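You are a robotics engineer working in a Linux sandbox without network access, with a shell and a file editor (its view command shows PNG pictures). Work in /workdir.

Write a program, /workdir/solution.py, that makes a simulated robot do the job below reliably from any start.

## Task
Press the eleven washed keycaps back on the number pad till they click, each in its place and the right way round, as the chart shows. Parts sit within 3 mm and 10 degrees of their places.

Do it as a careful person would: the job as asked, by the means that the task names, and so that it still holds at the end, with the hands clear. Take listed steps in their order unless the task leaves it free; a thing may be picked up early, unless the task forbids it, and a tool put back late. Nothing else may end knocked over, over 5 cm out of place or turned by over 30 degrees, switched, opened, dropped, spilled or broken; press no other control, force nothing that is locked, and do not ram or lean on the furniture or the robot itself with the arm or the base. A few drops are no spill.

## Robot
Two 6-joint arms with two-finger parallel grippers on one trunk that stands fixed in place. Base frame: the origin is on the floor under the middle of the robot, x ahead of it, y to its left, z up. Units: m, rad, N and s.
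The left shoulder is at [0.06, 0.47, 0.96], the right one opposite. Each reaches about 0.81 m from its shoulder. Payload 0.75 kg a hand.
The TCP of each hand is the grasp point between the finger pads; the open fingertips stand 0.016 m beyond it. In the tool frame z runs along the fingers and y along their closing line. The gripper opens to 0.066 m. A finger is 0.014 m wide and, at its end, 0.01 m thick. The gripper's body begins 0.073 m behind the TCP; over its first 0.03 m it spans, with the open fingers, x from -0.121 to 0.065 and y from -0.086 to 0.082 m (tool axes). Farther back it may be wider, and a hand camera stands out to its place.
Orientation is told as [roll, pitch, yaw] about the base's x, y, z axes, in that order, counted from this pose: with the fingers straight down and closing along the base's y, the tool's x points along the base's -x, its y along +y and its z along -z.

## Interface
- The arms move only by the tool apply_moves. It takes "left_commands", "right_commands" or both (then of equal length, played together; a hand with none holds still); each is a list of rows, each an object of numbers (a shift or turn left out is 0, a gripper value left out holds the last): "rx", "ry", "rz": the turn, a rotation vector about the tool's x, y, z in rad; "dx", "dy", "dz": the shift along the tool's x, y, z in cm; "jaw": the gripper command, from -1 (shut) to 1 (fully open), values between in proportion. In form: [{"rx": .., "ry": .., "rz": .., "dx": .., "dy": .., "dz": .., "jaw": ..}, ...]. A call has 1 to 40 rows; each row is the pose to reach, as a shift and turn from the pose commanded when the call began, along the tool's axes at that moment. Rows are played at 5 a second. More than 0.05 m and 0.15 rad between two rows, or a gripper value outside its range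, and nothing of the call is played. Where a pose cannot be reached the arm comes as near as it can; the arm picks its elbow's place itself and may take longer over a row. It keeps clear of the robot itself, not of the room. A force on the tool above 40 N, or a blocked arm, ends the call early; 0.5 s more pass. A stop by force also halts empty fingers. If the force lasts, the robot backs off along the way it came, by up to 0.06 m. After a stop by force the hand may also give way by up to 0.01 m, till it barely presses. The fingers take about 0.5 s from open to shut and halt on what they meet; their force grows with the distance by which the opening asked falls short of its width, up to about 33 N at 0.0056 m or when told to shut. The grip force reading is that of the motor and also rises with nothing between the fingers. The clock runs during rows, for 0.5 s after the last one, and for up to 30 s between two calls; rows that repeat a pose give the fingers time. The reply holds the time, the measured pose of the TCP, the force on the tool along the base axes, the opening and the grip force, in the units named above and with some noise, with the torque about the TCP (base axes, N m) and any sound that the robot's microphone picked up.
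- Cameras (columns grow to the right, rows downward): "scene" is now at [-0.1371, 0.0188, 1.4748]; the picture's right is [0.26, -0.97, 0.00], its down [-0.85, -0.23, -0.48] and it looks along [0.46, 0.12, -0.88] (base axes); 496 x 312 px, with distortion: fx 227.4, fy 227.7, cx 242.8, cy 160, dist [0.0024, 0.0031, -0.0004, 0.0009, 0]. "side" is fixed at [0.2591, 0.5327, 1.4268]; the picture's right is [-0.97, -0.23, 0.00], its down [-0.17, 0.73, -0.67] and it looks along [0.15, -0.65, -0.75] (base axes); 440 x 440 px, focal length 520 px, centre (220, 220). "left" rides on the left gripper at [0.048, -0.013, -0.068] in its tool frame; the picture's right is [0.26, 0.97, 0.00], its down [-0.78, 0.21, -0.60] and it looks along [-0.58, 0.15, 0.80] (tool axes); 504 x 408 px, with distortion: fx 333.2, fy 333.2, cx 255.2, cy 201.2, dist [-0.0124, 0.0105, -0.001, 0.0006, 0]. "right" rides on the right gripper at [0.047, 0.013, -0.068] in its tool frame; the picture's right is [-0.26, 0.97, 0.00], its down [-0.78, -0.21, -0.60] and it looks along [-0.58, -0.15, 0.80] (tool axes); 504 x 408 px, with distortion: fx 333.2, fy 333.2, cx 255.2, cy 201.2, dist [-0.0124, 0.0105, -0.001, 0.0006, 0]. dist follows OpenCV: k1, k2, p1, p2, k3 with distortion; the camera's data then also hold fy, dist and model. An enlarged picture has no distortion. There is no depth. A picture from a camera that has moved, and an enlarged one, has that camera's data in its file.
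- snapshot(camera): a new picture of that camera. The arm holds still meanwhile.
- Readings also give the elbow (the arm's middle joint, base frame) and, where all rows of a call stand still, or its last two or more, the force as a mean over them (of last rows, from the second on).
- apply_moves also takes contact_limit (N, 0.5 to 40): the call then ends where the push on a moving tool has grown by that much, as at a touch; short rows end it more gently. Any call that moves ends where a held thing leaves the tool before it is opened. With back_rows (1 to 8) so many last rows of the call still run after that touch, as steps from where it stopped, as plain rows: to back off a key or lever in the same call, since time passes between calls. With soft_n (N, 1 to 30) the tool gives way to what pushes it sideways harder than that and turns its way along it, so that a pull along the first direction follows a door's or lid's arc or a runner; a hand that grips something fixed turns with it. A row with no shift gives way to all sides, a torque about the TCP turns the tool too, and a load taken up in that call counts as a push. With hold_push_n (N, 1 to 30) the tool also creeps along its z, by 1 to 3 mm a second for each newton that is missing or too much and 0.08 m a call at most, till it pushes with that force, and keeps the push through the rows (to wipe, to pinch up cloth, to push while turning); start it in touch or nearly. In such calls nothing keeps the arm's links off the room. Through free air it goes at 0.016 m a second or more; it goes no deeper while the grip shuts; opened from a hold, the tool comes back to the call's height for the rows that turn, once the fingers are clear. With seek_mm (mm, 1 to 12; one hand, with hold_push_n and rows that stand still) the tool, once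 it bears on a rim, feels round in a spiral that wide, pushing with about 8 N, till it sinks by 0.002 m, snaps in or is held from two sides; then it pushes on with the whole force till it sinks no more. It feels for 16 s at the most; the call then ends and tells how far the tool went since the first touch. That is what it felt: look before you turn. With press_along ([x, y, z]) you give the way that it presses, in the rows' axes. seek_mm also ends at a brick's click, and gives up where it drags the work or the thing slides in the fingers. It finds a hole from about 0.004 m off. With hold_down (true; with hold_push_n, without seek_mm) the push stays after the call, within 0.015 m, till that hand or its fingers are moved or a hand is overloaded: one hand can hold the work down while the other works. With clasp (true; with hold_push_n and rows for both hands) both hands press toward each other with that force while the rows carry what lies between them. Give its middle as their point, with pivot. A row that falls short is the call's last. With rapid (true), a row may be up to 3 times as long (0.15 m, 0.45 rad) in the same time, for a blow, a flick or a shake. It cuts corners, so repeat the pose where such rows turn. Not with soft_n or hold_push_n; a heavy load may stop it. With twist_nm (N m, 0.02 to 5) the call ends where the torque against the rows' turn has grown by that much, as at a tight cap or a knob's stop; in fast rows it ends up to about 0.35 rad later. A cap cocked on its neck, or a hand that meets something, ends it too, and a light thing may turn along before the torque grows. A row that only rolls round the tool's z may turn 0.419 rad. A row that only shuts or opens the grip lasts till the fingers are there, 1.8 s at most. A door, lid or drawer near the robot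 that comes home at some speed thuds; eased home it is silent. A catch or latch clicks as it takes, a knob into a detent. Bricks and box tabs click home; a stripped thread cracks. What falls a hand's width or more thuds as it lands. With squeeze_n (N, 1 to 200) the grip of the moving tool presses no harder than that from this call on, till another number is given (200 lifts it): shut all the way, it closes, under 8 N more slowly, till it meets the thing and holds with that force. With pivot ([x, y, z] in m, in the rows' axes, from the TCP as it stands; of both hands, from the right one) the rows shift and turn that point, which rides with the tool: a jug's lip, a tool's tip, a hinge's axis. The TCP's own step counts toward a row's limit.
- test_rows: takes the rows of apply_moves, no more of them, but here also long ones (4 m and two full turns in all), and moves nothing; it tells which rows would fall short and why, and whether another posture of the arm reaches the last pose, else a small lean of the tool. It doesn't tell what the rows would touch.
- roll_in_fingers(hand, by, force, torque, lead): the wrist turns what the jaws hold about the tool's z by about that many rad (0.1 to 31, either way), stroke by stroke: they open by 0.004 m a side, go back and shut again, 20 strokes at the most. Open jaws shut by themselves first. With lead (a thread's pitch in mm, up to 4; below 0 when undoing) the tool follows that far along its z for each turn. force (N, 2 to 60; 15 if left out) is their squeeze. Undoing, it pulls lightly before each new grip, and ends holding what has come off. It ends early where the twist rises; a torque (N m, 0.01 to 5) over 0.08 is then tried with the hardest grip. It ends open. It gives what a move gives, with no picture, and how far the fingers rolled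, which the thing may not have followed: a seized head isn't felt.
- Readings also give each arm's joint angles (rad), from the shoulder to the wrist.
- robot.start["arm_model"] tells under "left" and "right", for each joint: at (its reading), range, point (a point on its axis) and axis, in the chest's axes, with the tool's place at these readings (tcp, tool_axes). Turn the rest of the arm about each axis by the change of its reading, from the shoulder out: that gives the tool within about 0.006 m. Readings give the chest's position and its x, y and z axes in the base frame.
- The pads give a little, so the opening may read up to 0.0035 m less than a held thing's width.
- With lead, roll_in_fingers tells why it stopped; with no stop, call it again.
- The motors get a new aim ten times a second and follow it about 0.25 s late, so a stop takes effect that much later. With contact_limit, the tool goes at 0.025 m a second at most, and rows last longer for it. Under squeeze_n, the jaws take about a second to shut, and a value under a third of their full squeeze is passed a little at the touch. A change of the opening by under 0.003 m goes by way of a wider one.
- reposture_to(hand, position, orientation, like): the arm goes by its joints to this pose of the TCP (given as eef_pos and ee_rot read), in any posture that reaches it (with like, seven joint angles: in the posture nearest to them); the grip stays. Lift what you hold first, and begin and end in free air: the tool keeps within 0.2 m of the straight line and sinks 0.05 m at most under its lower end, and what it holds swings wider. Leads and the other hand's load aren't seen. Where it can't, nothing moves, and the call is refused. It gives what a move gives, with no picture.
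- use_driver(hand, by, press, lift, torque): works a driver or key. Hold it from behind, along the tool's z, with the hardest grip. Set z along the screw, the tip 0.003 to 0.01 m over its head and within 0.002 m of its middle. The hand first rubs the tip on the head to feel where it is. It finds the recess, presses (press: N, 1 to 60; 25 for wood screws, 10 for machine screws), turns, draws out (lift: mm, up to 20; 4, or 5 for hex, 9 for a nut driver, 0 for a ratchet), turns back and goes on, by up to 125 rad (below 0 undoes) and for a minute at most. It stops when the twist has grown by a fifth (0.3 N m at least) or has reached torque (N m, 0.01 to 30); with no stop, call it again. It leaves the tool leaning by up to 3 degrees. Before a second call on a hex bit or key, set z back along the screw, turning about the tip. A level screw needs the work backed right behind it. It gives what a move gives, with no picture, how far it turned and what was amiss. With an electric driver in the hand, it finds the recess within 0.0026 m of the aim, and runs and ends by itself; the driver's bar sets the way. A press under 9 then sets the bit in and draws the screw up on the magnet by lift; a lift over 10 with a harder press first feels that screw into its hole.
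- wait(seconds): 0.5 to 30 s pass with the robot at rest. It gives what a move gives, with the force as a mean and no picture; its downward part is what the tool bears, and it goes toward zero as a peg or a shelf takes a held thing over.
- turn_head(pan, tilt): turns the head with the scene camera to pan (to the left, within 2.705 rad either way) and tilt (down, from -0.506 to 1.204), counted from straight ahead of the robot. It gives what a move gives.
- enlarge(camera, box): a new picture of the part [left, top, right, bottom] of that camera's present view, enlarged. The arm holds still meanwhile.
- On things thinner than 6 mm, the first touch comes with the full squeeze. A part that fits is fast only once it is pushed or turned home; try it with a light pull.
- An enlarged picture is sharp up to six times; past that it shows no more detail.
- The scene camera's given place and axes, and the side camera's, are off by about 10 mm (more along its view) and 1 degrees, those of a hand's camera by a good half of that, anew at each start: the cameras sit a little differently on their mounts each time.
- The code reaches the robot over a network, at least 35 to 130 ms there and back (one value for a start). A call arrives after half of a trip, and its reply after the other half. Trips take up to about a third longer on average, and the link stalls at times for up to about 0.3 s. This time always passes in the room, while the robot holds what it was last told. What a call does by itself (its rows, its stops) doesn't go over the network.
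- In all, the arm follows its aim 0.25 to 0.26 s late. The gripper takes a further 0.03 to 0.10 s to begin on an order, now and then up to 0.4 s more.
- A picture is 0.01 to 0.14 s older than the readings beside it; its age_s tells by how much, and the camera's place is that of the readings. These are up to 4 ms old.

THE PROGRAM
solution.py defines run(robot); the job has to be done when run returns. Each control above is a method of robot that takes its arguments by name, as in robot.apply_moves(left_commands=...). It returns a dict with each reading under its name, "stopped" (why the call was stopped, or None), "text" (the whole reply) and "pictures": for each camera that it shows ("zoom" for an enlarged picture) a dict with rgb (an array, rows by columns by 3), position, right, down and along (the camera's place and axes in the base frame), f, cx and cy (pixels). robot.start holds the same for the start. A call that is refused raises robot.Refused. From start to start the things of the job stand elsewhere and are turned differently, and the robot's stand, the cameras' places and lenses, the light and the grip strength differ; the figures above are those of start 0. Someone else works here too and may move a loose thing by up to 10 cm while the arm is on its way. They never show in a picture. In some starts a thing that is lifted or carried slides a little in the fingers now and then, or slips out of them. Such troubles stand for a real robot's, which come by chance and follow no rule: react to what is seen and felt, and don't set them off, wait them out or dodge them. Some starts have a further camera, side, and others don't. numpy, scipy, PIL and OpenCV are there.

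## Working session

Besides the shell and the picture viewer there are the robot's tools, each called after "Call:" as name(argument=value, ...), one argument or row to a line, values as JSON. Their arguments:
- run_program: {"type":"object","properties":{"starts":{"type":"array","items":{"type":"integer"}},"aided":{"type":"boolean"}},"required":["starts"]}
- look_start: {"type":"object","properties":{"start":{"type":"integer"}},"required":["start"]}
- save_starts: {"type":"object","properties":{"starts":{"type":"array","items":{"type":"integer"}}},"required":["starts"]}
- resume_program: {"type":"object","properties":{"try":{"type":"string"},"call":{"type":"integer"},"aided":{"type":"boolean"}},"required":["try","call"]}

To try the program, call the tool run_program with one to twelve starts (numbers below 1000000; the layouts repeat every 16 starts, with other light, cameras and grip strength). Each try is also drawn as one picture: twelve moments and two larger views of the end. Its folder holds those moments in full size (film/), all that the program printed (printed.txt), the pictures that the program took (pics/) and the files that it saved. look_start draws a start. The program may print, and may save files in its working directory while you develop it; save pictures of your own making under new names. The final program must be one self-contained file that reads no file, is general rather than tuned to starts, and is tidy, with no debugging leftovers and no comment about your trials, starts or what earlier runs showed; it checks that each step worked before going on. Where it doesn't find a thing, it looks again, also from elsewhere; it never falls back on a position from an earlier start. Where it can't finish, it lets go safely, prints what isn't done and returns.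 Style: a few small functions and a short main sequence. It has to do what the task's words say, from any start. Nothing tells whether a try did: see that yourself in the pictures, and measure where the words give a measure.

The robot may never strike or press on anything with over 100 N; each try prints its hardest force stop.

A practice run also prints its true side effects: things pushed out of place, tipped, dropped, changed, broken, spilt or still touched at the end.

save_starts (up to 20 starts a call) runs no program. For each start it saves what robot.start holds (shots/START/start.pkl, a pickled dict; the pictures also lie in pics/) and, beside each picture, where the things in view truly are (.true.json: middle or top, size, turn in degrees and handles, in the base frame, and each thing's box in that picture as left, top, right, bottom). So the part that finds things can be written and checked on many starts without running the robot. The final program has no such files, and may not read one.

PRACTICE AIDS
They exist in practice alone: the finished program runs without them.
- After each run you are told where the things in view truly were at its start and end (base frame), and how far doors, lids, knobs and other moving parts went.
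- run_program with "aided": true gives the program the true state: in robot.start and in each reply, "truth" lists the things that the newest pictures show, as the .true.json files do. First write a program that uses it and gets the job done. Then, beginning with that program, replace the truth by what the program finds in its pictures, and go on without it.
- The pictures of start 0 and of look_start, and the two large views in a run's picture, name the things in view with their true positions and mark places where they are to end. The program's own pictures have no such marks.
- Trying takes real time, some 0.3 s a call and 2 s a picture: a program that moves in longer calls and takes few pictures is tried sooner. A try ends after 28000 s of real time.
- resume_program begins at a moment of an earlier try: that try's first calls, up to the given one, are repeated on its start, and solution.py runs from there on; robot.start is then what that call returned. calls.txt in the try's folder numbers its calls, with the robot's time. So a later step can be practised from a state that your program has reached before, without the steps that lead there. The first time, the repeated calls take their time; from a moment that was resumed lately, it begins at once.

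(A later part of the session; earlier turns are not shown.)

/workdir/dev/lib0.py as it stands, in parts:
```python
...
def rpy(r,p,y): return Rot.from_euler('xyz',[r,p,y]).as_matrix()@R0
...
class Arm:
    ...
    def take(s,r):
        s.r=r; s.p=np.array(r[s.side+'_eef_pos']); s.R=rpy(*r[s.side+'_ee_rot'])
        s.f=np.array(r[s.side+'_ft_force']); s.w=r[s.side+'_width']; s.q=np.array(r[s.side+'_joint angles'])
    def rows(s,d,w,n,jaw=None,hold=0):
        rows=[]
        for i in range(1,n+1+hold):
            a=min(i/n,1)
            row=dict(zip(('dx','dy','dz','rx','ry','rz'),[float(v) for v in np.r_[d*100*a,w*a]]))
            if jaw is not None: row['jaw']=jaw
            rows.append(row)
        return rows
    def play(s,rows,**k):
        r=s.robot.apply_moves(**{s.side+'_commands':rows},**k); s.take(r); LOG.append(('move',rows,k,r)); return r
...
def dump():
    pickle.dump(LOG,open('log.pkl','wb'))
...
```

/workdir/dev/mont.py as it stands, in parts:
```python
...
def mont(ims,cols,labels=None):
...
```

```bash
cd /workdir; cat $(ls -d runs/* | tail -1)/printed.txt
```

```text
arrive     t   5.3 cmd [0. 0. 0.] meas [ 2.7 -3.5  0. ] rot [-0.009, 0.004, -0.002] f [-6.1 -8.2  1.6] q [ 0.906  0.946  0.     0.817 -0.003  1.388  0.908]
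wait       t   6.4 cmd [0. 0. 0.] meas [ 3.1 -3.   0. ] rot [-0.007, 0.002, -0.002] f [-3.6 -5.6  0.7] q [ 0.906  0.946  0.     0.817 -0.003  1.386  0.908]
wait       t   7.5 cmd [0. 0. 0.] meas [ 3.1 -3.   0. ] rot [-0.007, 0.0, -0.001] f [-3.9 -5.1 -0.4] q [ 0.906  0.946  0.     0.817 -0.003  1.386  0.908]
wait       t   8.6 cmd [0. 0. 0.] meas [ 3.1 -2.9 -0.1] rot [-0.007, 0.0, -0.001] f [-3.8 -4.1  1.7] q [ 0.906  0.946  0.     0.817 -0.003  1.386  0.908]
zero       t   9.4 cmd [0. 0. 0.] meas [ 3.1 -2.8 -0.1] rot [-0.007, 0.0, -0.001] f [-3.4 -5.2 -0.3] q [ 0.906  0.948  0.     0.815 -0.003  1.386  0.908]
zero       t  10.2 cmd [0. 0. 0.] meas [ 3.1 -2.7 -0.1] rot [-0.007, 0.0, -0.001] f [-2.5 -3.3  0.4] q [ 0.906  0.948  0.     0.815 -0.003  1.386  0.908]
zero       t  11.0 cmd [0. 0. 0.] meas [ 3.  -2.7 -0.2] rot [-0.007, 0.0, -0.001] f [-2.7 -3.3  1.3] q [ 0.906  0.948  0.     0.815 -0.003  1.384  0.908]
step       t  11.8 cmd [0. 0. 1.] meas [ 3.  -2.6 -0.2] rot [-0.007, 0.0, -0.001] f [-2.3 -3.4  0.1] q [ 0.906  0.948  0.     0.815 -0.003  1.384  0.908]
step       t  12.6 cmd [0. 0. 2.] meas [ 2.8 -2.8 -0.2] rot [-0.008, 0.002, -0.001] f [-2.6 -5.1  0. ] q [ 0.906  0.948  0.     0.815 -0.003  1.386  0.908]
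step       t  13.4 cmd [0. 0. 3.] meas [ 2.7 -2.9  0.9] rot [-0.01, 0.002, -0.002] f [-5.2 -7.2  0.2] q [ 0.906  0.948  0.     0.812 -0.003  1.391  0.908]
step       t  14.2 cmd [0. 0. 4.] meas [ 2.6 -2.9  1. ] rot [-0.01, 0.004, -0.002] f [-3.5 -5.6 -0.2] q [ 0.906  0.948  0.     0.812 -0.003  1.393  0.908]
step       t  15.0 cmd [0. 0. 5.] meas [ 2.4 -3.2  1.1] rot [-0.012, 0.004, -0.002] f [-4.6 -5.3  0.4] q [ 0.906  0.948  0.     0.812 -0.003  1.395  0.908]
step       t  15.8 cmd [0. 0. 6.] meas [ 2.3 -3.2  1.2] rot [-0.012, 0.004, -0.002] f [-2.2 -3.3 -0.9] q [ 0.906  0.948  0.     0.812 -0.003  1.396  0.909]
step       t  16.6 cmd [0. 0. 5.] meas [ 2.3 -3.2  1.3] rot [-0.012, 0.004, -0.002] f [-5.  -6.6  0.2] q [ 0.908  0.948  0.     0.81  -0.003  1.396  0.909]
step       t  17.4 cmd [0. 0. 4.] meas [ 2.3 -3.1  1.3] rot [-0.012, 0.004, -0.002] f [-5.2 -5.9 -0.5] q [ 0.908  0.948  0.     0.81  -0.003  1.396  0.909]
step       t  18.2 cmd [0. 0. 3.] meas [ 2.8 -2.4  1.4] rot [-0.009, 0.002, -0.002] f [-2.9 -4.2 -0.1] q [ 0.908  0.948  0.     0.81  -0.003  1.393  0.909]
step       t  19.0 cmd [0. 0. 2.] meas [ 2.7 -2.2  0.9] rot [-0.009, 0.002, -0.002] f [-4.  -6.3 -0.4] q [ 0.908  0.948  0.     0.81  -0.003  1.393  0.909]
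step       t  19.9 cmd [0. 0. 1.] meas [ 2.7 -2.1  0.9] rot [-0.009, 0.002, -0.002] f [-4.3 -5.7  0.9] q [ 0.908  0.948  0.     0.808 -0.003  1.393  0.909]
step       t  20.6 cmd [0. 0. 0.] meas [ 2.9 -1.7  0.9] rot [-0.007, 0.0, -0.002] f [-4.5 -6.2  1. ] q [ 0.908  0.948  0.     0.808 -0.003  1.391  0.909]
step       t  21.4 cmd [ 0.  0. -1.] meas [ 3.5 -0.8  1.1] rot [-0.003, -0.004, -0.002] f [-2.  -2.3  1.4] q [ 0.908  0.949  0.     0.808 -0.003  1.386  0.909]
step       t  22.2 cmd [ 0.  0. -2.] meas [ 3.4 -0.8  0.1] rot [-0.003, -0.002, -0.002] f [-3.2 -4.7  0.5] q [ 0.908  0.951  0.     0.808 -0.003  1.386  0.909]
step       t  23.0 cmd [ 0.  0. -3.] meas [ 3.7 -0.3 -0.2] rot [-0.002, -0.004, -0.002] f [-1.5 -3.1  0.4] q [ 0.908  0.951  0.     0.808 -0.003  1.382  0.909]
step       t  23.8 cmd [ 0.  0. -4.] meas [ 4.2  0.3 -0.9] rot [0.002, -0.007, -0.002] f [1.  0.  2.7] q [ 0.908  0.951  0.     0.81  -0.003  1.375  0.909]
step       t  24.6 cmd [ 0.  0. -5.] meas [ 4.   0.  -2.1] rot [0.0, -0.005, -0.002] f [-2.2 -2.8  1.2] q [ 0.908  0.953  0.     0.81  -0.003  1.375  0.909]
step       t  25.4 cmd [ 0.  0. -6.] meas [ 4.4  0.4 -2.3] rot [0.002, -0.007, -0.002] f [ 0.2 -0.3  1.1] q [ 0.908  0.955  0.     0.81  -0.003  1.372  0.909]
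step       t  26.2 cmd [ 0.  0. -5.] meas [ 4.3  0.4 -2.5] rot [0.002, -0.007, -0.002] f [2.  0.8 1.4] q [ 0.908  0.955  0.     0.81  -0.003  1.372  0.909]
step       t  27.0 cmd [ 0.  0. -4.] meas [ 4.2  0.3 -2.6] rot [0.002, -0.007, -0.002] f [ 1.2 -0.2  0.6] q [ 0.908  0.955  0.     0.812 -0.003  1.372  0.909]
step       t  27.8 cmd [ 0.  0. -3.] meas [ 3.5 -0.4 -2.8] rot [-0.004, -0.004, -0.002] f [-2.3 -3.  -0.3] q [ 0.908  0.955  0.     0.812 -0.003  1.377  0.909]
step       t  28.6 cmd [ 0.  0. -2.] meas [ 3.3 -0.6 -2.8] rot [-0.005, -0.002, -0.002] f [-1.  -1.8  0. ] q [ 0.908  0.955  0.     0.812 -0.003  1.379  0.909]
step       t  29.4 cmd [ 0.  0. -1.] meas [ 2.7 -1.4 -2.8] rot [-0.008, 0.0, -0.002] f [-4.3 -5.  -0.2] q [ 0.908  0.955  0.     0.812 -0.003  1.382  0.909]
step       t  30.2 cmd [0. 0. 0.] meas [ 2.4 -1.7 -2.8] rot [-0.01, 0.002, -0.002] f [-4.3 -4.3  0. ] q [ 0.908  0.955  0.     0.812 -0.003  1.386  0.909]

step       t  30.9 cmd [1. 0. 0.] meas [ 2.2 -1.9 -2.6] rot [-0.01, 0.003, -0.002] f [-5.8 -6.7 -0.7] q [ 0.908  0.955  0.     0.81  -0.003  1.388  0.909]
step       t  31.8 cmd [2. 0. 0.] meas [ 2.6 -1.1 -0.9] rot [-0.009, 0.002, -0.002] f [-5.4 -8.2  0.1] q [ 0.908  0.955  0.     0.805 -0.003  1.391  0.909]
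step       t  32.5 cmd [3. 0. 0.] meas [ 3.2 -0.9 -0.2] rot [-0.007, 0.0, -0.002] f [-7.2 -7.7 -0.3] q [ 0.908  0.955  0.     0.801 -0.003  1.393  0.909]
step       t  33.4 cmd [4. 0. 0.] meas [ 3.8  0.1 -0.3] rot [-0.007, 0.0, -0.002] f [-6.6 -9.4  0.3] q [ 0.908  0.96   0.     0.791 -0.003  1.396  0.909]
step       t  34.1 cmd [5. 0. 0.] meas [ 4.2  0.5 -0.6] rot [-0.007, 0.0, -0.002] f [-6.9 -7.6  0. ] q [ 0.908  0.965  0.     0.782 -0.003  1.401  0.909]
step       t  34.9 cmd [6. 0. 0.] meas [4.5 0.8 0.2] rot [-0.007, 0.0, -0.002] f [-8.  -7.1  0.6] q [ 0.908  0.967  0.     0.777 -0.003  1.403  0.909]
step       t  35.7 cmd [5. 0. 0.] meas [4.7 0.9 0.2] rot [-0.007, 0.0, -0.002] f [-3.5 -3.7  0.1] q [ 0.908  0.967  0.     0.777 -0.003  1.403  0.909]
step       t  36.5 cmd [4. 0. 0.] meas [5.3 1.4 0.1] rot [-0.003, -0.003, -0.002] f [0.6 1.5 0.7] q [ 0.908  0.967  0.     0.777 -0.003  1.4    0.909]
step       t  37.3 cmd [3. 0. 0.] meas [ 4.8  0.6 -1.9] rot [-0.007, 0.0, -0.002] f [3.5 4.5 0.7] q [ 0.908  0.967  0.     0.782 -0.003  1.398  0.909]
step       t  38.1 cmd [2. 0. 0.] meas [ 4.7  0.3 -2.6] rot [-0.007, 0.0, -0.002] f [4.1 3.5 1.9] q [ 0.908  0.967  0.     0.784 -0.003  1.396  0.909]
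step       t  38.9 cmd [1. 0. 0.] meas [ 4.1 -0.1 -4.4] rot [-0.01, 0.002, -0.002] f [4.  5.2 0.7] q [ 0.908  0.967  0.     0.791 -0.003  1.393  0.909]
step       t  39.8 cmd [0. 0. 0.] meas [ 2.7 -2.1 -8.5] rot [-0.016, 0.005, -0.002] f [ 5.1  6.2 -1.4] q [ 0.908  0.967  0.     0.805 -0.003  1.386  0.909]
step       t  40.6 cmd [-1.  0.  0.] meas [ 2.3 -2.5 -9.2] rot [-0.017, 0.007, -0.002] f [ 6.5  7.8 -1.5] q [ 0.908  0.967  0.     0.808 -0.003  1.386  0.909]
step       t  41.4 cmd [-2.  0.  0.] meas [  1.5  -3.1 -11.1] rot [-0.017, 0.009, -0.002] f [ 7.6  8.  -1.2] q [ 0.908  0.967  0.     0.815 -0.003  1.381  0.909]
step       t  42.2 cmd [-3.  0.  0.] meas [  0.6  -4.4 -12.6] rot [-0.021, 0.01, -0.004] f [ 8.2  9.9 -1.1] q [ 0.908  0.963  0.     0.827 -0.003  1.374  0.913]
step       t  43.0 cmd [-4.  0.  0.] meas [  0.4  -4.5 -12.4] rot [-0.021, 0.01, -0.004] f [ 8.4  9.  -1. ] q [ 0.908  0.962  0.     0.829 -0.003  1.374  0.913]
step       t  43.8 cmd [-5.  0.  0.] meas [ -1.3  -3.3 -13. ] rot [-0.021, 0.01, -0.004] f [ 7.9  9.5 -1.6] q [ 0.911  0.962  0.     0.833 -0.003  1.372  0.915]
step       t  44.6 cmd [-6.  0.  0.] meas [ -1.6  -3.2 -12.8] rot [-0.021, 0.01, -0.004] f [ 7.8  9.4 -3.1] q [ 0.913  0.962  0.     0.833 -0.003  1.37   0.916]
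step       t  45.5 cmd [-5.  0.  0.] meas [ -2.1  -3.8 -12.5] rot [-0.021, 0.01, -0.004] f [ 8.   9.3 -1.6] q [ 0.913  0.956  0.     0.84  -0.003  1.368  0.916]
step       t  46.2 cmd [-4.  0.  0.] meas [ -2.2  -3.8 -12.4] rot [-0.021, 0.01, -0.004] f [ 2.7  3.5 -1.2] q [ 0.913  0.956  0.     0.84  -0.003  1.368  0.916]
step       t  47.0 cmd [-3.  0.  0.] meas [ -2.6  -4.2 -12.1] rot [-0.023, 0.012, -0.003] f [-1.6 -2.  -2.1] q [ 0.913  0.956  0.     0.84  -0.003  1.372  0.916]
step       t  47.9 cmd [-2.  0.  0.] meas [ -2.5  -3.8 -11.3] rot [-0.023, 0.011, -0.003] f [-2.1 -2.4 -1.8] q [ 0.913  0.956  0.     0.838 -0.003  1.374  0.916]
step       t  48.6 cmd [-1.  0.  0.] meas [-1.  -2.2 -7.6] rot [-0.018, 0.007, -0.004] f [-3.7 -5.1 -1.7] q [ 0.913  0.956  0.     0.824 -0.005  1.379  0.916]
step       t  49.4 cmd [0. 0. 0.] meas [-0.8 -1.9 -6.8] rot [-0.016, 0.007, -0.004] f [-3.6 -5.  -1. ] q [ 0.913  0.956  0.     0.82  -0.005  1.382  0.916]

step       t  50.3 cmd [0. 1. 0.] meas [-0.3 -1.1 -5.4] rot [-0.014, 0.005, -0.004] f [-4.3 -6.1 -0.8] q [ 0.913  0.956  0.     0.817 -0.005  1.384  0.916]
step       t  51.1 cmd [0. 2. 0.] meas [ 1.2  0.6 -0.6] rot [-0.007, 0.0, -0.004] f [-6.3 -8.   0.7] q [ 0.913  0.956  0.     0.801 -0.005  1.391  0.916]
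step       t  51.9 cmd [0. 3. 0.] meas [ 1.6  1.  -0.5] rot [-0.007, 0.0, -0.004] f [-6.  -7.9  0.9] q [ 0.913  0.958  0.     0.796 -0.005  1.393  0.916]
step       t  52.6 cmd [0. 4. 0.] meas [ 2.3  2.1 -0.9] rot [-0.007, 0.0, -0.004] f [-7.3 -7.9 -1. ] q [ 0.913  0.965  0.     0.784 -0.005  1.4    0.916]
step       t  53.4 cmd [0. 5. 0.] meas [ 3.   3.1 -0.1] rot [-0.007, -0.002, -0.004] f [-7.3 -8.6  1.4] q [ 0.913  0.97   0.     0.77  -0.005  1.407  0.916]
step       t  54.2 cmd [0. 6. 0.] meas [ 3.   3.2 -0.5] rot [-0.007, -0.002, -0.004] f [-6.8 -8.   1. ] q [ 0.913  0.972  0.     0.768 -0.005  1.407  0.916]
step       t  55.0 cmd [0. 5. 0.] meas [ 3.1  3.3 -0.5] rot [-0.007, -0.002, -0.004] f [-6.1 -8.1  0.8] q [ 0.913  0.972  0.     0.768 -0.005  1.407  0.916]
step       t  55.9 cmd [0. 4. 0.] meas [ 3.2  3.6 -0.5] rot [-0.005, -0.002, -0.004] f [ 1.5 -0.1 -0.2] q [ 0.913  0.972  0.     0.768 -0.005  1.405  0.916]
step       t  56.7 cmd [0. 3. 0.] meas [ 2.6  2.9 -2.9] rot [-0.007, 0.0, -0.003] f [3.7 4.6 0.6] q [ 0.913  0.972  0.     0.775 -0.005  1.4    0.916]
step       t  57.5 cmd [0. 2. 0.] meas [ 1.7  1.7 -5.9] rot [-0.011, 0.001, -0.004] f [4.1 5.9 0. ] q [ 0.913  0.972  0.     0.785 -0.005  1.395  0.916]
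step       t  58.3 cmd [0. 1. 0.] meas [ 1.2  0.7 -8.1] rot [-0.014, 0.005, -0.003] f [ 5.3  7.  -1.2] q [ 0.913  0.972  0.     0.794 -0.005  1.391  0.916]
step       t  59.1 cmd [0. 0. 0.] meas [ 0.7  0.2 -9.5] rot [-0.016, 0.005, -0.003] f [ 5.7  8.6 -1.3] q [ 0.913  0.972  0.     0.798 -0.005  1.389  0.916]
step       t  59.9 cmd [ 0. -1.  0.] meas [  0.3  -0.3 -10.2] rot [-0.017, 0.007, -0.003] f [ 6.1  8.4 -1.1] q [ 0.913  0.972  0.     0.799 -0.005  1.388  0.916]
step       t  60.7 cmd [ 0. -2.  0.] meas [ -1.   -2.  -13.1] rot [-0.022, 0.01, -0.004] f [ 7.4 10.3 -2. ] q [ 0.913  0.97   0.     0.815 -0.005  1.379  0.916]
step       t  61.5 cmd [ 0. -3.  0.] meas [ -1.2  -2.4 -13.2] rot [-0.022, 0.009, -0.002] f [ 6.7  9.3 -2.8] q [ 0.913  0.967  0.     0.822 -0.005  1.375  0.915]
step       t  62.3 cmd [ 0. -4.  0.] meas [ -1.7  -3.3 -13. ] rot [-0.022, 0.009, -0.002] f [ 6.7  9.5 -1.8] q [ 0.913  0.96   0.     0.834 -0.005  1.37   0.915]
step       t  63.0 cmd [ 0. -5.  0.] meas [ -2.3  -4.6 -12.2] rot [-0.022, 0.01, -0.002] f [ 7.7  9.8 -2.5] q [ 0.911  0.953  0.     0.846 -0.005  1.367  0.913]
step       t  64.0 cmd [ 0. -6.  0.] meas [ -2.5  -5.7 -11.8] rot [-0.022, 0.009, -0.002] f [ 6.8  8.8 -1.7] q [ 0.911  0.946  0.     0.857 -0.005  1.361  0.913]
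step       t  64.8 cmd [ 0. -5.  0.] meas [ -2.6  -5.9 -11.7] rot [-0.022, 0.01, -0.002] f [ 2.1  3.1 -1.6] q [ 0.911  0.946  0.     0.857 -0.005  1.361  0.913]
step       t  65.5 cmd [ 0. -4.  0.] meas [-2.4 -5.6 -9.9] rot [-0.022, 0.01, -0.002] f [-3.  -2.5 -1.9] q [ 0.911  0.946  0.     0.852 -0.005  1.368  0.913]
step       t  66.4 cmd [ 0. -3.  0.] meas [-1.6 -4.7 -7.9] rot [-0.019, 0.007, -0.002] f [-2.3 -4.3 -1.1] q [ 0.911  0.946  0.     0.846 -0.005  1.37   0.913]
step       t  67.2 cmd [ 0. -2.  0.] meas [-0.8 -3.8 -5.9] rot [-0.016, 0.005, -0.002] f [-4.7 -6.  -1.3] q [ 0.911  0.946  0.     0.84  -0.005  1.374  0.913]
step       t  67.9 cmd [ 0. -1.  0.] meas [-0.3 -2.8 -4.2] rot [-0.012, 0.004, -0.002] f [-5.  -7.1  0. ] q [ 0.911  0.946  0.     0.833 -0.005  1.375  0.913]
step       t  68.7 cmd [0. 0. 0.] meas [ 1.  -1.3 -0.5] rot [-0.009, 0.0, -0.002] f [-5.4 -7.9  0. ] q [ 0.911  0.946  0.     0.82  -0.005  1.382  0.913]
```

```bash
cd /workdir; cat > dev/kin.py <<'E'
USED=[0,1,3,4,5,6]
def rotv(w): return cv2.Rodrigues(np.asarray(w,float))[0]
def vrot(R): return Rot.from_matrix(R).as_rotvec()
class Chain:
    def __init__(s,start,side):
        m=start['arm_model'][side]; c=np.array(start['chest position'])
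        s.at=np.array(m['at'])[USED]; s.pt=np.array(m['point'])[USED]+c
        s.ax=np.array(m['axis'])[USED]; s.ax/=np.linalg.norm(s.ax,axis=1)[:,None]
        s.rng=np.array(m['range'])[USED]
        s.p=np.array(m['tcp'])+c; s.R=Rot.from_matrix(np.array(m['tool_axes']).T).as_matrix()
    def fk(s,q):
        R=np.eye(3); t=np.zeros(3); P=[];A=[]
        for a,p,d in zip(s.ax,s.pt,q-s.at):
            P.append(R@p+t); A.append(R@a)
            G=rotv(a*d); t=t+R@(p-G@p); R=R@G
        p=R@s.p+t; A=np.array(A)
        return p,R@s.R,np.vstack([np.cross(A,p-np.array(P)).T,A.T])
    def ik(s,p,R,q):
        q=np.array(q,float)
        for i in range(60):
            p1,R1,J=s.fk(q); e=np.r_[p-p1,vrot(R@R1.T)]
            if np.abs(e).max()<1e-7: break
            d=np.linalg.solve(J.T@J+1e-8*np.eye(6),J.T@e); q+=d*min(1,.3/np.abs(d).max())
        return q
E
cat > dev/e3.py <<'E'
def run(robot):
    rng=np.random.default_rng(1); data=[]
    for side,sg in (('left',1),('right',-1)):
        A=Arm(robot,side); C=Chain(robot.start,side)
        for pos,o in (([.36,sg*.15,.86],[0,0,.3]),([.42,sg*.03,.86],[0,0,-1.*sg])):
            r=robot.reposture_to(hand=side,position=pos,orientation=o); A.take(r); print(r['text'][:50],r['stopped'])
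            pc=np.array(pos); Rc=rpy(*o); qc=C.ik(pc,Rc,A.q[USED]); q0=qc.copy()
            def rec(tag):
                q=C.ik(A.p,A.R,A.q[USED]); p,R,J=C.fk(q); tau=J.T@np.r_[A.f,A.r[side+'_torque']]
                data.append((side,tag,A.r['t'],qc.copy(),q,A.q[USED],tau))
            rec('arrive')
            def go(q,n=1,hold=0):
                nonlocal pc,Rc,qc
                p,R,_=C.fk(q)
                A.play(A.rows(Rc.T@(p-pc),vrot(Rc.T@R),n,hold=hold)); pc,Rc,qc=p,R,q; rec('step')
            for k in list(range(1,9))+list(range(7,-9,-1))+list(range(-7,1)):
                go(q0+k*np.array([.003,.003,.003,.008,.004,.008]))
            for k in range(25):
                go(q0+rng.uniform(-1,1,6)*[.02,.02,.02,.05,.03,.05])
        A.take(robot.reposture_to(hand=side,position=[.3,sg*.35,1.05],orientation=[0,0,0]))
    pickle.dump(data,open('data.pkl','wb'))
E
cat dev/lib0.py dev/kin.py dev/e3.py > solution.py
```

```text
(no output)
```

Call:
run_program(
  starts=[0,16,1],
  aided=true,
)

```text
start 0: the program ran to its end; ended at 198 s after 234 calls; force stops 0; side effects: none; picture: runs/004_start0/film.png
truly, at the start (base frame, m): number pad middle [0.416, -0.018, 0.754], turned -87.0 degrees; nine keycap middle [0.398, 0.062, 0.746], turned -115.0 degrees; eight keycap middle [0.35, 0.112, 0.746], turned 112.0 degrees; seven keycap middle [0.414, -0.121, 0.746], turned -104.0 degrees; six keycap middle [0.415, -0.185, 0.746], turned 147.0 degrees; five keycap middle [0.307, -0.015, 0.746], turned -46.0 degrees; four keycap middle [0.343, -0.127, 0.746], turned -34.0 degrees; three keycap middle [0.301, 0.198, 0.746], turned 132.0 degrees; two keycap middle [0.487, -0.146, 0.746], turned -79.0 degrees; one keycap middle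 [0.435, 0.106, 0.746], turned -97.0 degrees; point keycap middle [0.483, 0.122, 0.746], turned 156.0 degrees; zero keycap middle [0.521, -0.032, 0.746], turned -176.0 degrees; new memory stick middle [0.33, 0.33, 0.763], turned -90.0 degrees; new memory stick middle [0.37, 0.33, 0.763], turned -90.0 degrees; small gold heatsink middle [0.468, 0.24, 0.747], turned -82.0 degrees; new clock cell middle [0.433, 0.314, 0.758], turned -90.0 degrees
truly, at the end (base frame, m): number pad middle [0.416, -0.018, 0.754], turned -87.0 degrees; nine keycap middle [0.398, 0.062, 0.746], turned -115.0 degrees; eight keycap middle [0.35, 0.112, 0.746], turned 112.0 degrees; seven keycap middle [0.414, -0.121, 0.746], turned -104.0 degrees; six keycap middle [0.415, -0.185, 0.746], turned 147.0 degrees; five keycap middle [0.307, -0.015, 0.746], turned -46.0 degrees; four keycap middle [0.343, -0.127, 0.746], turned -34.0 degrees; three keycap middle [0.301, 0.198, 0.746], turned 132.0 degrees; two keycap middle [0.487, -0.146, 0.746], turned -79.0 degrees; one keycap middle [0.435, 0.106, 0.746], turned -97.0 degrees; point keycap middle [0.483, 0.122, 0.746], turned 156.0 degrees; zero keycap middle [0.521, -0.032, 0.746], turned -176.0 degrees; new memory stick middle [0.33, 0.33, 0.763], turned -90.0 degrees; new memory stick middle [0.37, 0.33, 0.763], turned -90.0 degrees; red graphics card middle [0.49, 0.373, 0.786], turned -90.0 degrees; new clock cell middle [0.433, 0.314, 0.758], turned -90.0 degrees
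t: 1.5
left_eef_pos: [0.3583, 0.1501, 0.8574]
left None
t: 49.7
left_eef_pos: [0.4178, 0.0351, 0.8491]
lef None
t: 99.6
left_eef_pos: [0.3003, 0.3486, 1.0447]
lef None
t: 147.6
left_eef_pos: [0.2991, 0.3502, 1.0446]
le None

start 16: the program ran to its end; ended at 185 s after 234 calls; force stops 0; side effects: none; picture: runs/004_start16/film.png
truly, at the start (base frame, m): number pad middle [0.416, -0.018, 0.754], turned -87.0 degrees; nine keycap middle [0.398, 0.062, 0.746], turned -115.0 degrees; eight keycap middle [0.35, 0.112, 0.746], turned 112.0 degrees; seven keycap middle [0.414, -0.121, 0.746], turned -104.0 degrees; six keycap middle [0.415, -0.185, 0.746], turned 147.0 degrees; five keycap middle [0.307, -0.015, 0.746], turned -46.0 degrees; four keycap middle [0.343, -0.127, 0.746], turned -34.0 degrees; three keycap middle [0.301, 0.198, 0.746], turned 132.0 degrees; two keycap middle [0.487, -0.146, 0.746], turned -79.0 degrees; one keycap middle [0.435, 0.106, 0.746], turned -97.0 degrees; point keycap middle [0.483, 0.122, 0.746], turned 156.0 degrees; zero keycap middle [0.521, -0.032, 0.746], turned -176.0 degrees; small gold heatsink middle [0.468, 0.24, 0.747], turned -82.0 degrees; new memory stick middle [0.33, 0.33, 0.763], turned -90.0 degrees; new memory stick middle [0.37, 0.33, 0.763], turned -90.0 degrees; new clock cell middle [0.433, 0.314, 0.758], turned -90.0 degrees
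truly, at the end (base frame, m): number pad middle [0.416, -0.018, 0.754], turned -87.0 degrees; nine keycap middle [0.398, 0.062, 0.746], turned -115.0 degrees; eight keycap middle [0.35, 0.112, 0.746], turned 112.0 degrees; seven keycap middle [0.414, -0.121, 0.746], turned -104.0 degrees; six keycap middle [0.415, -0.185, 0.746], turned 147.0 degrees; five keycap middle [0.307, -0.015, 0.746], turned -46.0 degrees; four keycap middle [0.343, -0.127, 0.746], turned -34.0 degrees; three keycap middle [0.301, 0.198, 0.746], turned 132.0 degrees; two keycap middle [0.487, -0.146, 0.746], turned -79.0 degrees; one keycap middle [0.435, 0.106, 0.746], turned -97.0 degrees; point keycap middle [0.483, 0.122, 0.746], turned 156.0 degrees; zero keycap middle [0.521, -0.032, 0.746], turned -176.0 degrees; new memory stick middle [0.33, 0.33, 0.763], turned -90.0 degrees; new memory stick middle [0.37, 0.33, 0.763], turned -90.0 degrees; red graphics card middle [0.49, 0.373, 0.786], turned -90.0 degrees; new clock cell middle [0.433, 0.314, 0.758], turned -90.0 degrees
t: 1.3
left_eef_pos: [0.3589, 0.1505, 0.8571]
left None
t: 46.4
left_eef_pos: [0.4171, 0.0349, 0.849]
left None
t: 94.2
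left_eef_pos: [0.3008, 0.3487, 1.0452]
lef None
t: 139.5
left_eef_pos: [0.2992, 0.35, 1.0449]
left None

start 1: the program ran to its end; ended at 190 s after 234 calls; force stops 0; side effects: none; picture: runs/004_start1/film.png
truly, at the start (base frame, m): number pad middle [0.511, -0.091, 0.754], turned -100.0 degrees; nine keycap middle [0.474, -0.008, 0.746], turned -157.0 degrees; eight keycap middle [0.597, 0.037, 0.746], turned -78.0 degrees; seven keycap middle [0.522, -0.19, 0.746], turned -113.0 degrees; six keycap middle [0.562, -0.315, 0.746], turned 10.0 degrees; five keycap middle [0.458, -0.188, 0.746], turned 43.0 degrees; four keycap middle [0.425, -0.254, 0.746], turned -57.0 degrees; three keycap middle [0.504, 0.087, 0.746], turned -74.0 degrees; two keycap middle [0.476, -0.314, 0.746], turned -10.0 degrees; one keycap middle [0.486, 0.042, 0.746], turned 147.0 degrees; point keycap middle [0.543, 0.021, 0.746], turned -146.0 degrees; zero keycap middle [0.579, -0.199, 0.746], turned -123.0 degrees; new memory stick middle [0.43, 0.23, 0.763], turned -90.0 degrees; new memory stick middle [0.47, 0.23, 0.763], turned -90.0 degrees; new clock cell middle [0.533, 0.214, 0.758], turned -90.0 degrees; small gold heatsink middle [0.568, 0.14, 0.747], turned -82.0 degrees
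truly, at the end (base frame, m): number pad middle [0.511, -0.091, 0.754], turned -100.0 degrees; nine keycap middle [0.474, -0.008, 0.746], turned -157.0 degrees; eight keycap middle [0.597, 0.037, 0.746], turned -78.0 degrees; seven keycap middle [0.522, -0.19, 0.746], turned -113.0 degrees; six keycap middle [0.562, -0.315, 0.746], turned 10.0 degrees; five keycap middle [0.458, -0.188, 0.746], turned 43.0 degrees; four keycap middle [0.425, -0.254, 0.746], turned -57.0 degrees; three keycap middle [0.504, 0.087, 0.746], turned -74.0 degrees; two keycap middle [0.476, -0.314, 0.746], turned -10.0 degrees; one keycap middle [0.486, 0.042, 0.746], turned 147.0 degrees; point keycap middle [0.543, 0.021, 0.746], turned -146.0 degrees; zero keycap middle [0.579, -0.199, 0.746], turned -123.0 degrees; new memory stick middle [0.43, 0.23, 0.763], turned -90.0 degrees; new memory stick middle [0.47, 0.23, 0.763], turned -90.0 degrees; red graphics card middle [0.59, 0.273, 0.786], turned -90.0 degrees; new clock cell middle [0.533, 0.214, 0.758], turned -90.0 degrees
t: 1.7
left_eef_pos: [0.3566, 0.1505, 0.851]
left_ None
t: 47.9
left_eef_pos: [0.4184, 0.036, 0.849]
left_ None
t: 96.3
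left_eef_pos: [0.3006, 0.348, 1.045]
left_ None
t: 142.5
left_eef_pos: [0.2996, 0.3499, 1.0447]
le None
```

```bash
cd /workdir; cat > dev/plot.py <<'E'
import cv2,numpy as np
COL=[(0,0,220),(220,0,0),(0,150,0),(0,140,255),(200,0,200),(130,130,0),(0,0,0)]
def plot(series,title='',W=330,H=240,line=True,xr=None,yr=None):
    im=np.full((H,W,3),255,np.uint8)
    X=np.concatenate([np.asarray(s[0],float) for s in series]);Y=np.concatenate([np.asarray(s[1],float) for s in series])
    x0,x1=xr or (X.min(),X.max()+1e-12);y0,y1=yr or (Y.min(),Y.max()+1e-12)
    f=lambda x,y:(int(40+(x-x0)/(x1-x0)*(W-50)),int(H-20-(y-y0)/(y1-y0)*(H-40)))
    for v in np.linspace(y0,y1,5):
        cv2.line(im,f(x0,v),f(x1,v),(225,225,225));cv2.putText(im,f'{v:.3g}',(0,f(x0,v)[1]+3),0,.33,(0,0,0))
    for v in np.linspace(x0,x1,5):
        cv2.line(im,f(v,y0),f(v,y1),(225,225,225));cv2.putText(im,f'{v:.3g}',(f(v,y0)[0]-12,H-5),0,.33,(0,0,0))
    for k,s in enumerate(series):
        P=[f(x,y) for x,y in zip(s[0],s[1])]
        for i,p in enumerate(P):
            cv2.circle(im,p,2,COL[k%7],-1)
            if (line and len(s)<3 or len(s)>2 and s[2]) and i: cv2.line(im,P[i-1],p,COL[k%7])
    cv2.putText(im,title,(45,12),0,.42,(0,0,0));return im
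E
cat > dev/a3.py <<'E'
import pickle,sys,numpy as np,cv2
sys.path.insert(0,'dev')
from plot import plot;from mont import mont
ims=[]
d=pickle.load(open('runs/004_start0/data.pkl','rb'))
for b in range(4):
    D=d[b*58:(b+1)*58]
    qc=np.array([x[3] for x in D]);q=np.array([x[4] for x in D]);tau=np.array([x[6] for x in D])
    for j in range(6):
        c=(qc[:,j]-qc[0,j])*1e3;m=(q[:,j]-qc[0,j])*1e3
        ims.append(plot([(c[:33],(m-c)[:33],1),(c[33:],(m-c)[33:],0)],f'{D[0][0]} j{j} q-qc vs qc'))
    print([np.round(np.polyfit((qc-q)[:,j],tau[:,j],1),2) for j in range(6)], [np.round(np.std(tau[:,j]-np.polyval(np.polyfit((qc-q)[:,j],tau[:,j],1),(qc-q)[:,j])),2) for j in range(6)])
cv2.imwrite('out/m.png',mont(ims,6))
E
python3 dev/a3.py
```

```text
[array([-2.995e+01, -2.000e-02]), array([-61.03,  -0.91]), array([-106.49,   -0.95]), array([-19.64,  -0.02]), array([-7.222e+01, -5.000e-02]), array([-1.239e+01,  1.000e-02])] [np.float64(0.24), np.float64(0.45), np.float64(0.64), np.float64(0.16), np.float64(0.4), np.float64(0.04)]
[array([-1.924e+01,  1.000e-02]), array([-17.95,  -0.31]), array([-111.7 ,   -1.07]), array([-13.67,  -0.  ]), array([-78.12,  -0.15]), array([-9.25,  0.01])] [np.float64(0.29), np.float64(0.87), np.float64(1.35), np.float64(0.11), np.float64(1.14), np.float64(0.03)]
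[array([-2.404e+01,  1.000e-02]), array([-62.18,  -1.01]), array([-138.91,   -0.95]), array([-17.99,   0.03]), array([-2.32, -0.06]), array([-8.75, -0.  ])] [np.float64(0.23), np.float64(0.43), np.float64(0.46), np.float64(0.15), np.float64(0.48), np.float64(0.04)]
[array([-18.21,   0.06]), array([-16.59,  -0.17]), array([-106.2 ,   -0.97]), array([-1.085e+01,  1.000e-02]), array([-1.1124e+02,  9.0000e-02]), array([-1.026e+01,  1.000e-02])] [np.float64(0.27), np.float64(0.94), np.float64(1.52), np.float64(0.12), np.float64(1.16), np.float64(0.03)]
```

View /workdir/out/m.png

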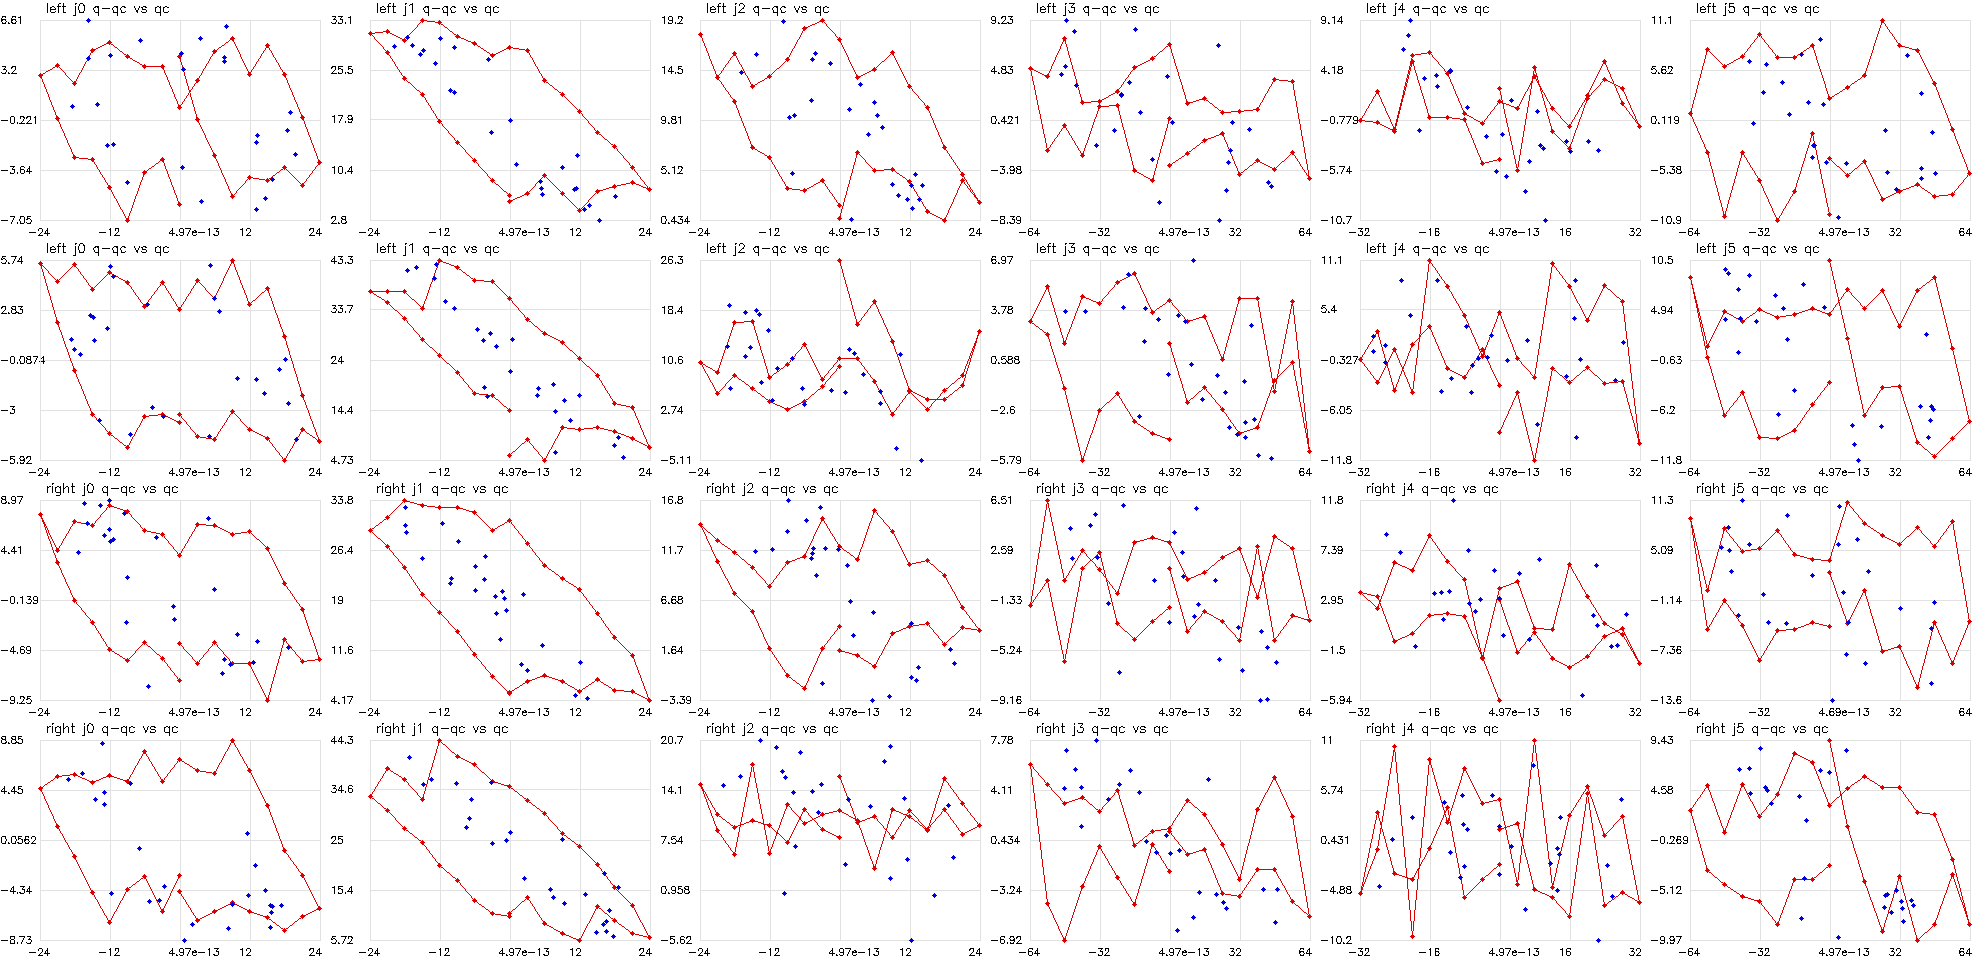

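```bash
cd /workdir; cat > dev/e4.py <<'E'
def run(robot):
    data=[]
    side='left';sg=1
    A=Arm(robot,side); C=Chain(robot.start,side)
    pos,o=[.36,sg*.15,.86],[0,0,.3]
    r=robot.reposture_to(hand=side,position=pos,orientation=o); A.take(r)
    pc=np.array(pos); Rc=rpy(*o); qc=C.ik(pc,Rc,A.q[USED]); q0=qc.copy()
    def rec(tag):
        q=C.ik(A.p,A.R,A.q[USED]); p,R,J=C.fk(q); tau=J.T@np.r_[A.f,A.r[side+'_torque']]
        data.append((side,tag,A.r['t'],qc.copy(),q,A.q[USED],tau,A.p,C.fk(qc)[0]))
    def go(q,tag,n=1,hold=0):
        nonlocal pc,Rc,qc
        p,R,_=C.fk(q)
        A.play(A.rows(Rc.T@(p-pc),vrot(Rc.T@R),n,hold=hold)); pc,Rc,qc=p,R,q; rec(tag)
    for j in range(6):
        st=[.001,.0015,.001,.001,.001,.001][j]
        for k in list(range(1,31))+list(range(29,-1,-1)):
            go(q0+k*st*np.eye(6)[j],j)
    pickle.dump(data,open('data.pkl','wb'))
E
cat dev/lib0.py dev/kin.py dev/e4.py > solution.py
cat > dev/a4.py <<'E'
import pickle,sys,glob,numpy as np,cv2
sys.path.insert(0,'dev')
from plot import plot;from mont import mont
ims=[]
d=pickle.load(open(sorted(glob.glob('runs/*/data.pkl'))[-1],'rb'))
for b in range(6):
    D=d[b*60:(b+1)*60]
    qc=np.array([x[3] for x in D]);q=np.array([x[4] for x in D]);qe=np.array([x[5] for x in D]);tau=np.array([x[6] for x in D])
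    for j in range(6):
        c=(qc[:,b]-qc[0,b])*1e3
        ims.append(plot([(c,(q[:,j]-qc[0,j])*1e3),(c,(qe[:,j]-qc[0,j])*1e3)],f'sweep {b}: q{j}',H=200))
cv2.imwrite('out/m.png',mont(ims,6))
E
```

```text
(no output)
```

Call:
run_program(
  starts=[0],
  aided=true,
)

```text
start 0: the program ran to its end; ended at 291 s after 361 calls; force stops 0; side effects: none; picture: runs/005_start0/film.png
truly, at the start (base frame, m): number pad middle [0.416, -0.018, 0.754], turned -87.0 degrees; nine keycap middle [0.398, 0.062, 0.746], turned -115.0 degrees; eight keycap middle [0.35, 0.112, 0.746], turned 112.0 degrees; seven keycap middle [0.414, -0.121, 0.746], turned -104.0 degrees; six keycap middle [0.415, -0.185, 0.746], turned 147.0 degrees; five keycap middle [0.307, -0.015, 0.746], turned -46.0 degrees; four keycap middle [0.343, -0.127, 0.746], turned -34.0 degrees; three keycap middle [0.301, 0.198, 0.746], turned 132.0 degrees; two keycap middle [0.487, -0.146, 0.746], turned -79.0 degrees; one keycap middle [0.435, 0.106, 0.746], turned -97.0 degrees; point keycap middle [0.483, 0.122, 0.746], turned 156.0 degrees; zero keycap middle [0.521, -0.032, 0.746], turned -176.0 degrees; new memory stick middle [0.33, 0.33, 0.763], turned -90.0 degrees; new memory stick middle [0.37, 0.33, 0.763], turned -90.0 degrees; small gold heatsink middle [0.468, 0.24, 0.747], turned -82.0 degrees; new clock cell middle [0.433, 0.314, 0.758], turned -90.0 degrees
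truly, at the end (base frame, m): number pad middle [0.416, -0.018, 0.754], turned -87.0 degrees; nine keycap middle [0.398, 0.062, 0.746], turned -115.0 degrees; eight keycap middle [0.35, 0.112, 0.746], turned 112.0 degrees; seven keycap middle [0.414, -0.121, 0.746], turned -104.0 degrees; six keycap middle [0.415, -0.185, 0.746], turned 147.0 degrees; five keycap middle [0.307, -0.015, 0.746], turned -46.0 degrees; four keycap middle [0.343, -0.127, 0.746], turned -34.0 degrees; three keycap middle [0.301, 0.198, 0.746], turned 132.0 degrees; two keycap middle [0.487, -0.146, 0.746], turned -79.0 degrees; one keycap middle [0.435, 0.106, 0.746], turned -97.0 degrees; point keycap middle [0.483, 0.122, 0.746], turned 156.0 degrees; zero keycap middle [0.521, -0.032, 0.746], turned -176.0 degrees; small gold heatsink middle [0.468, 0.24, 0.747], turned -82.0 degrees; new memory stick middle [0.37, 0.33, 0.763], turned -90.0 degrees; new memory stick middle [0.33, 0.33, 0.763], turned -90.0 degrees; new clock cell middle [0.433, 0.314, 0.758], turned -90.0 degrees
```

```bash
cd /workdir; python3 dev/a4.py
```

```text
(no output)
```

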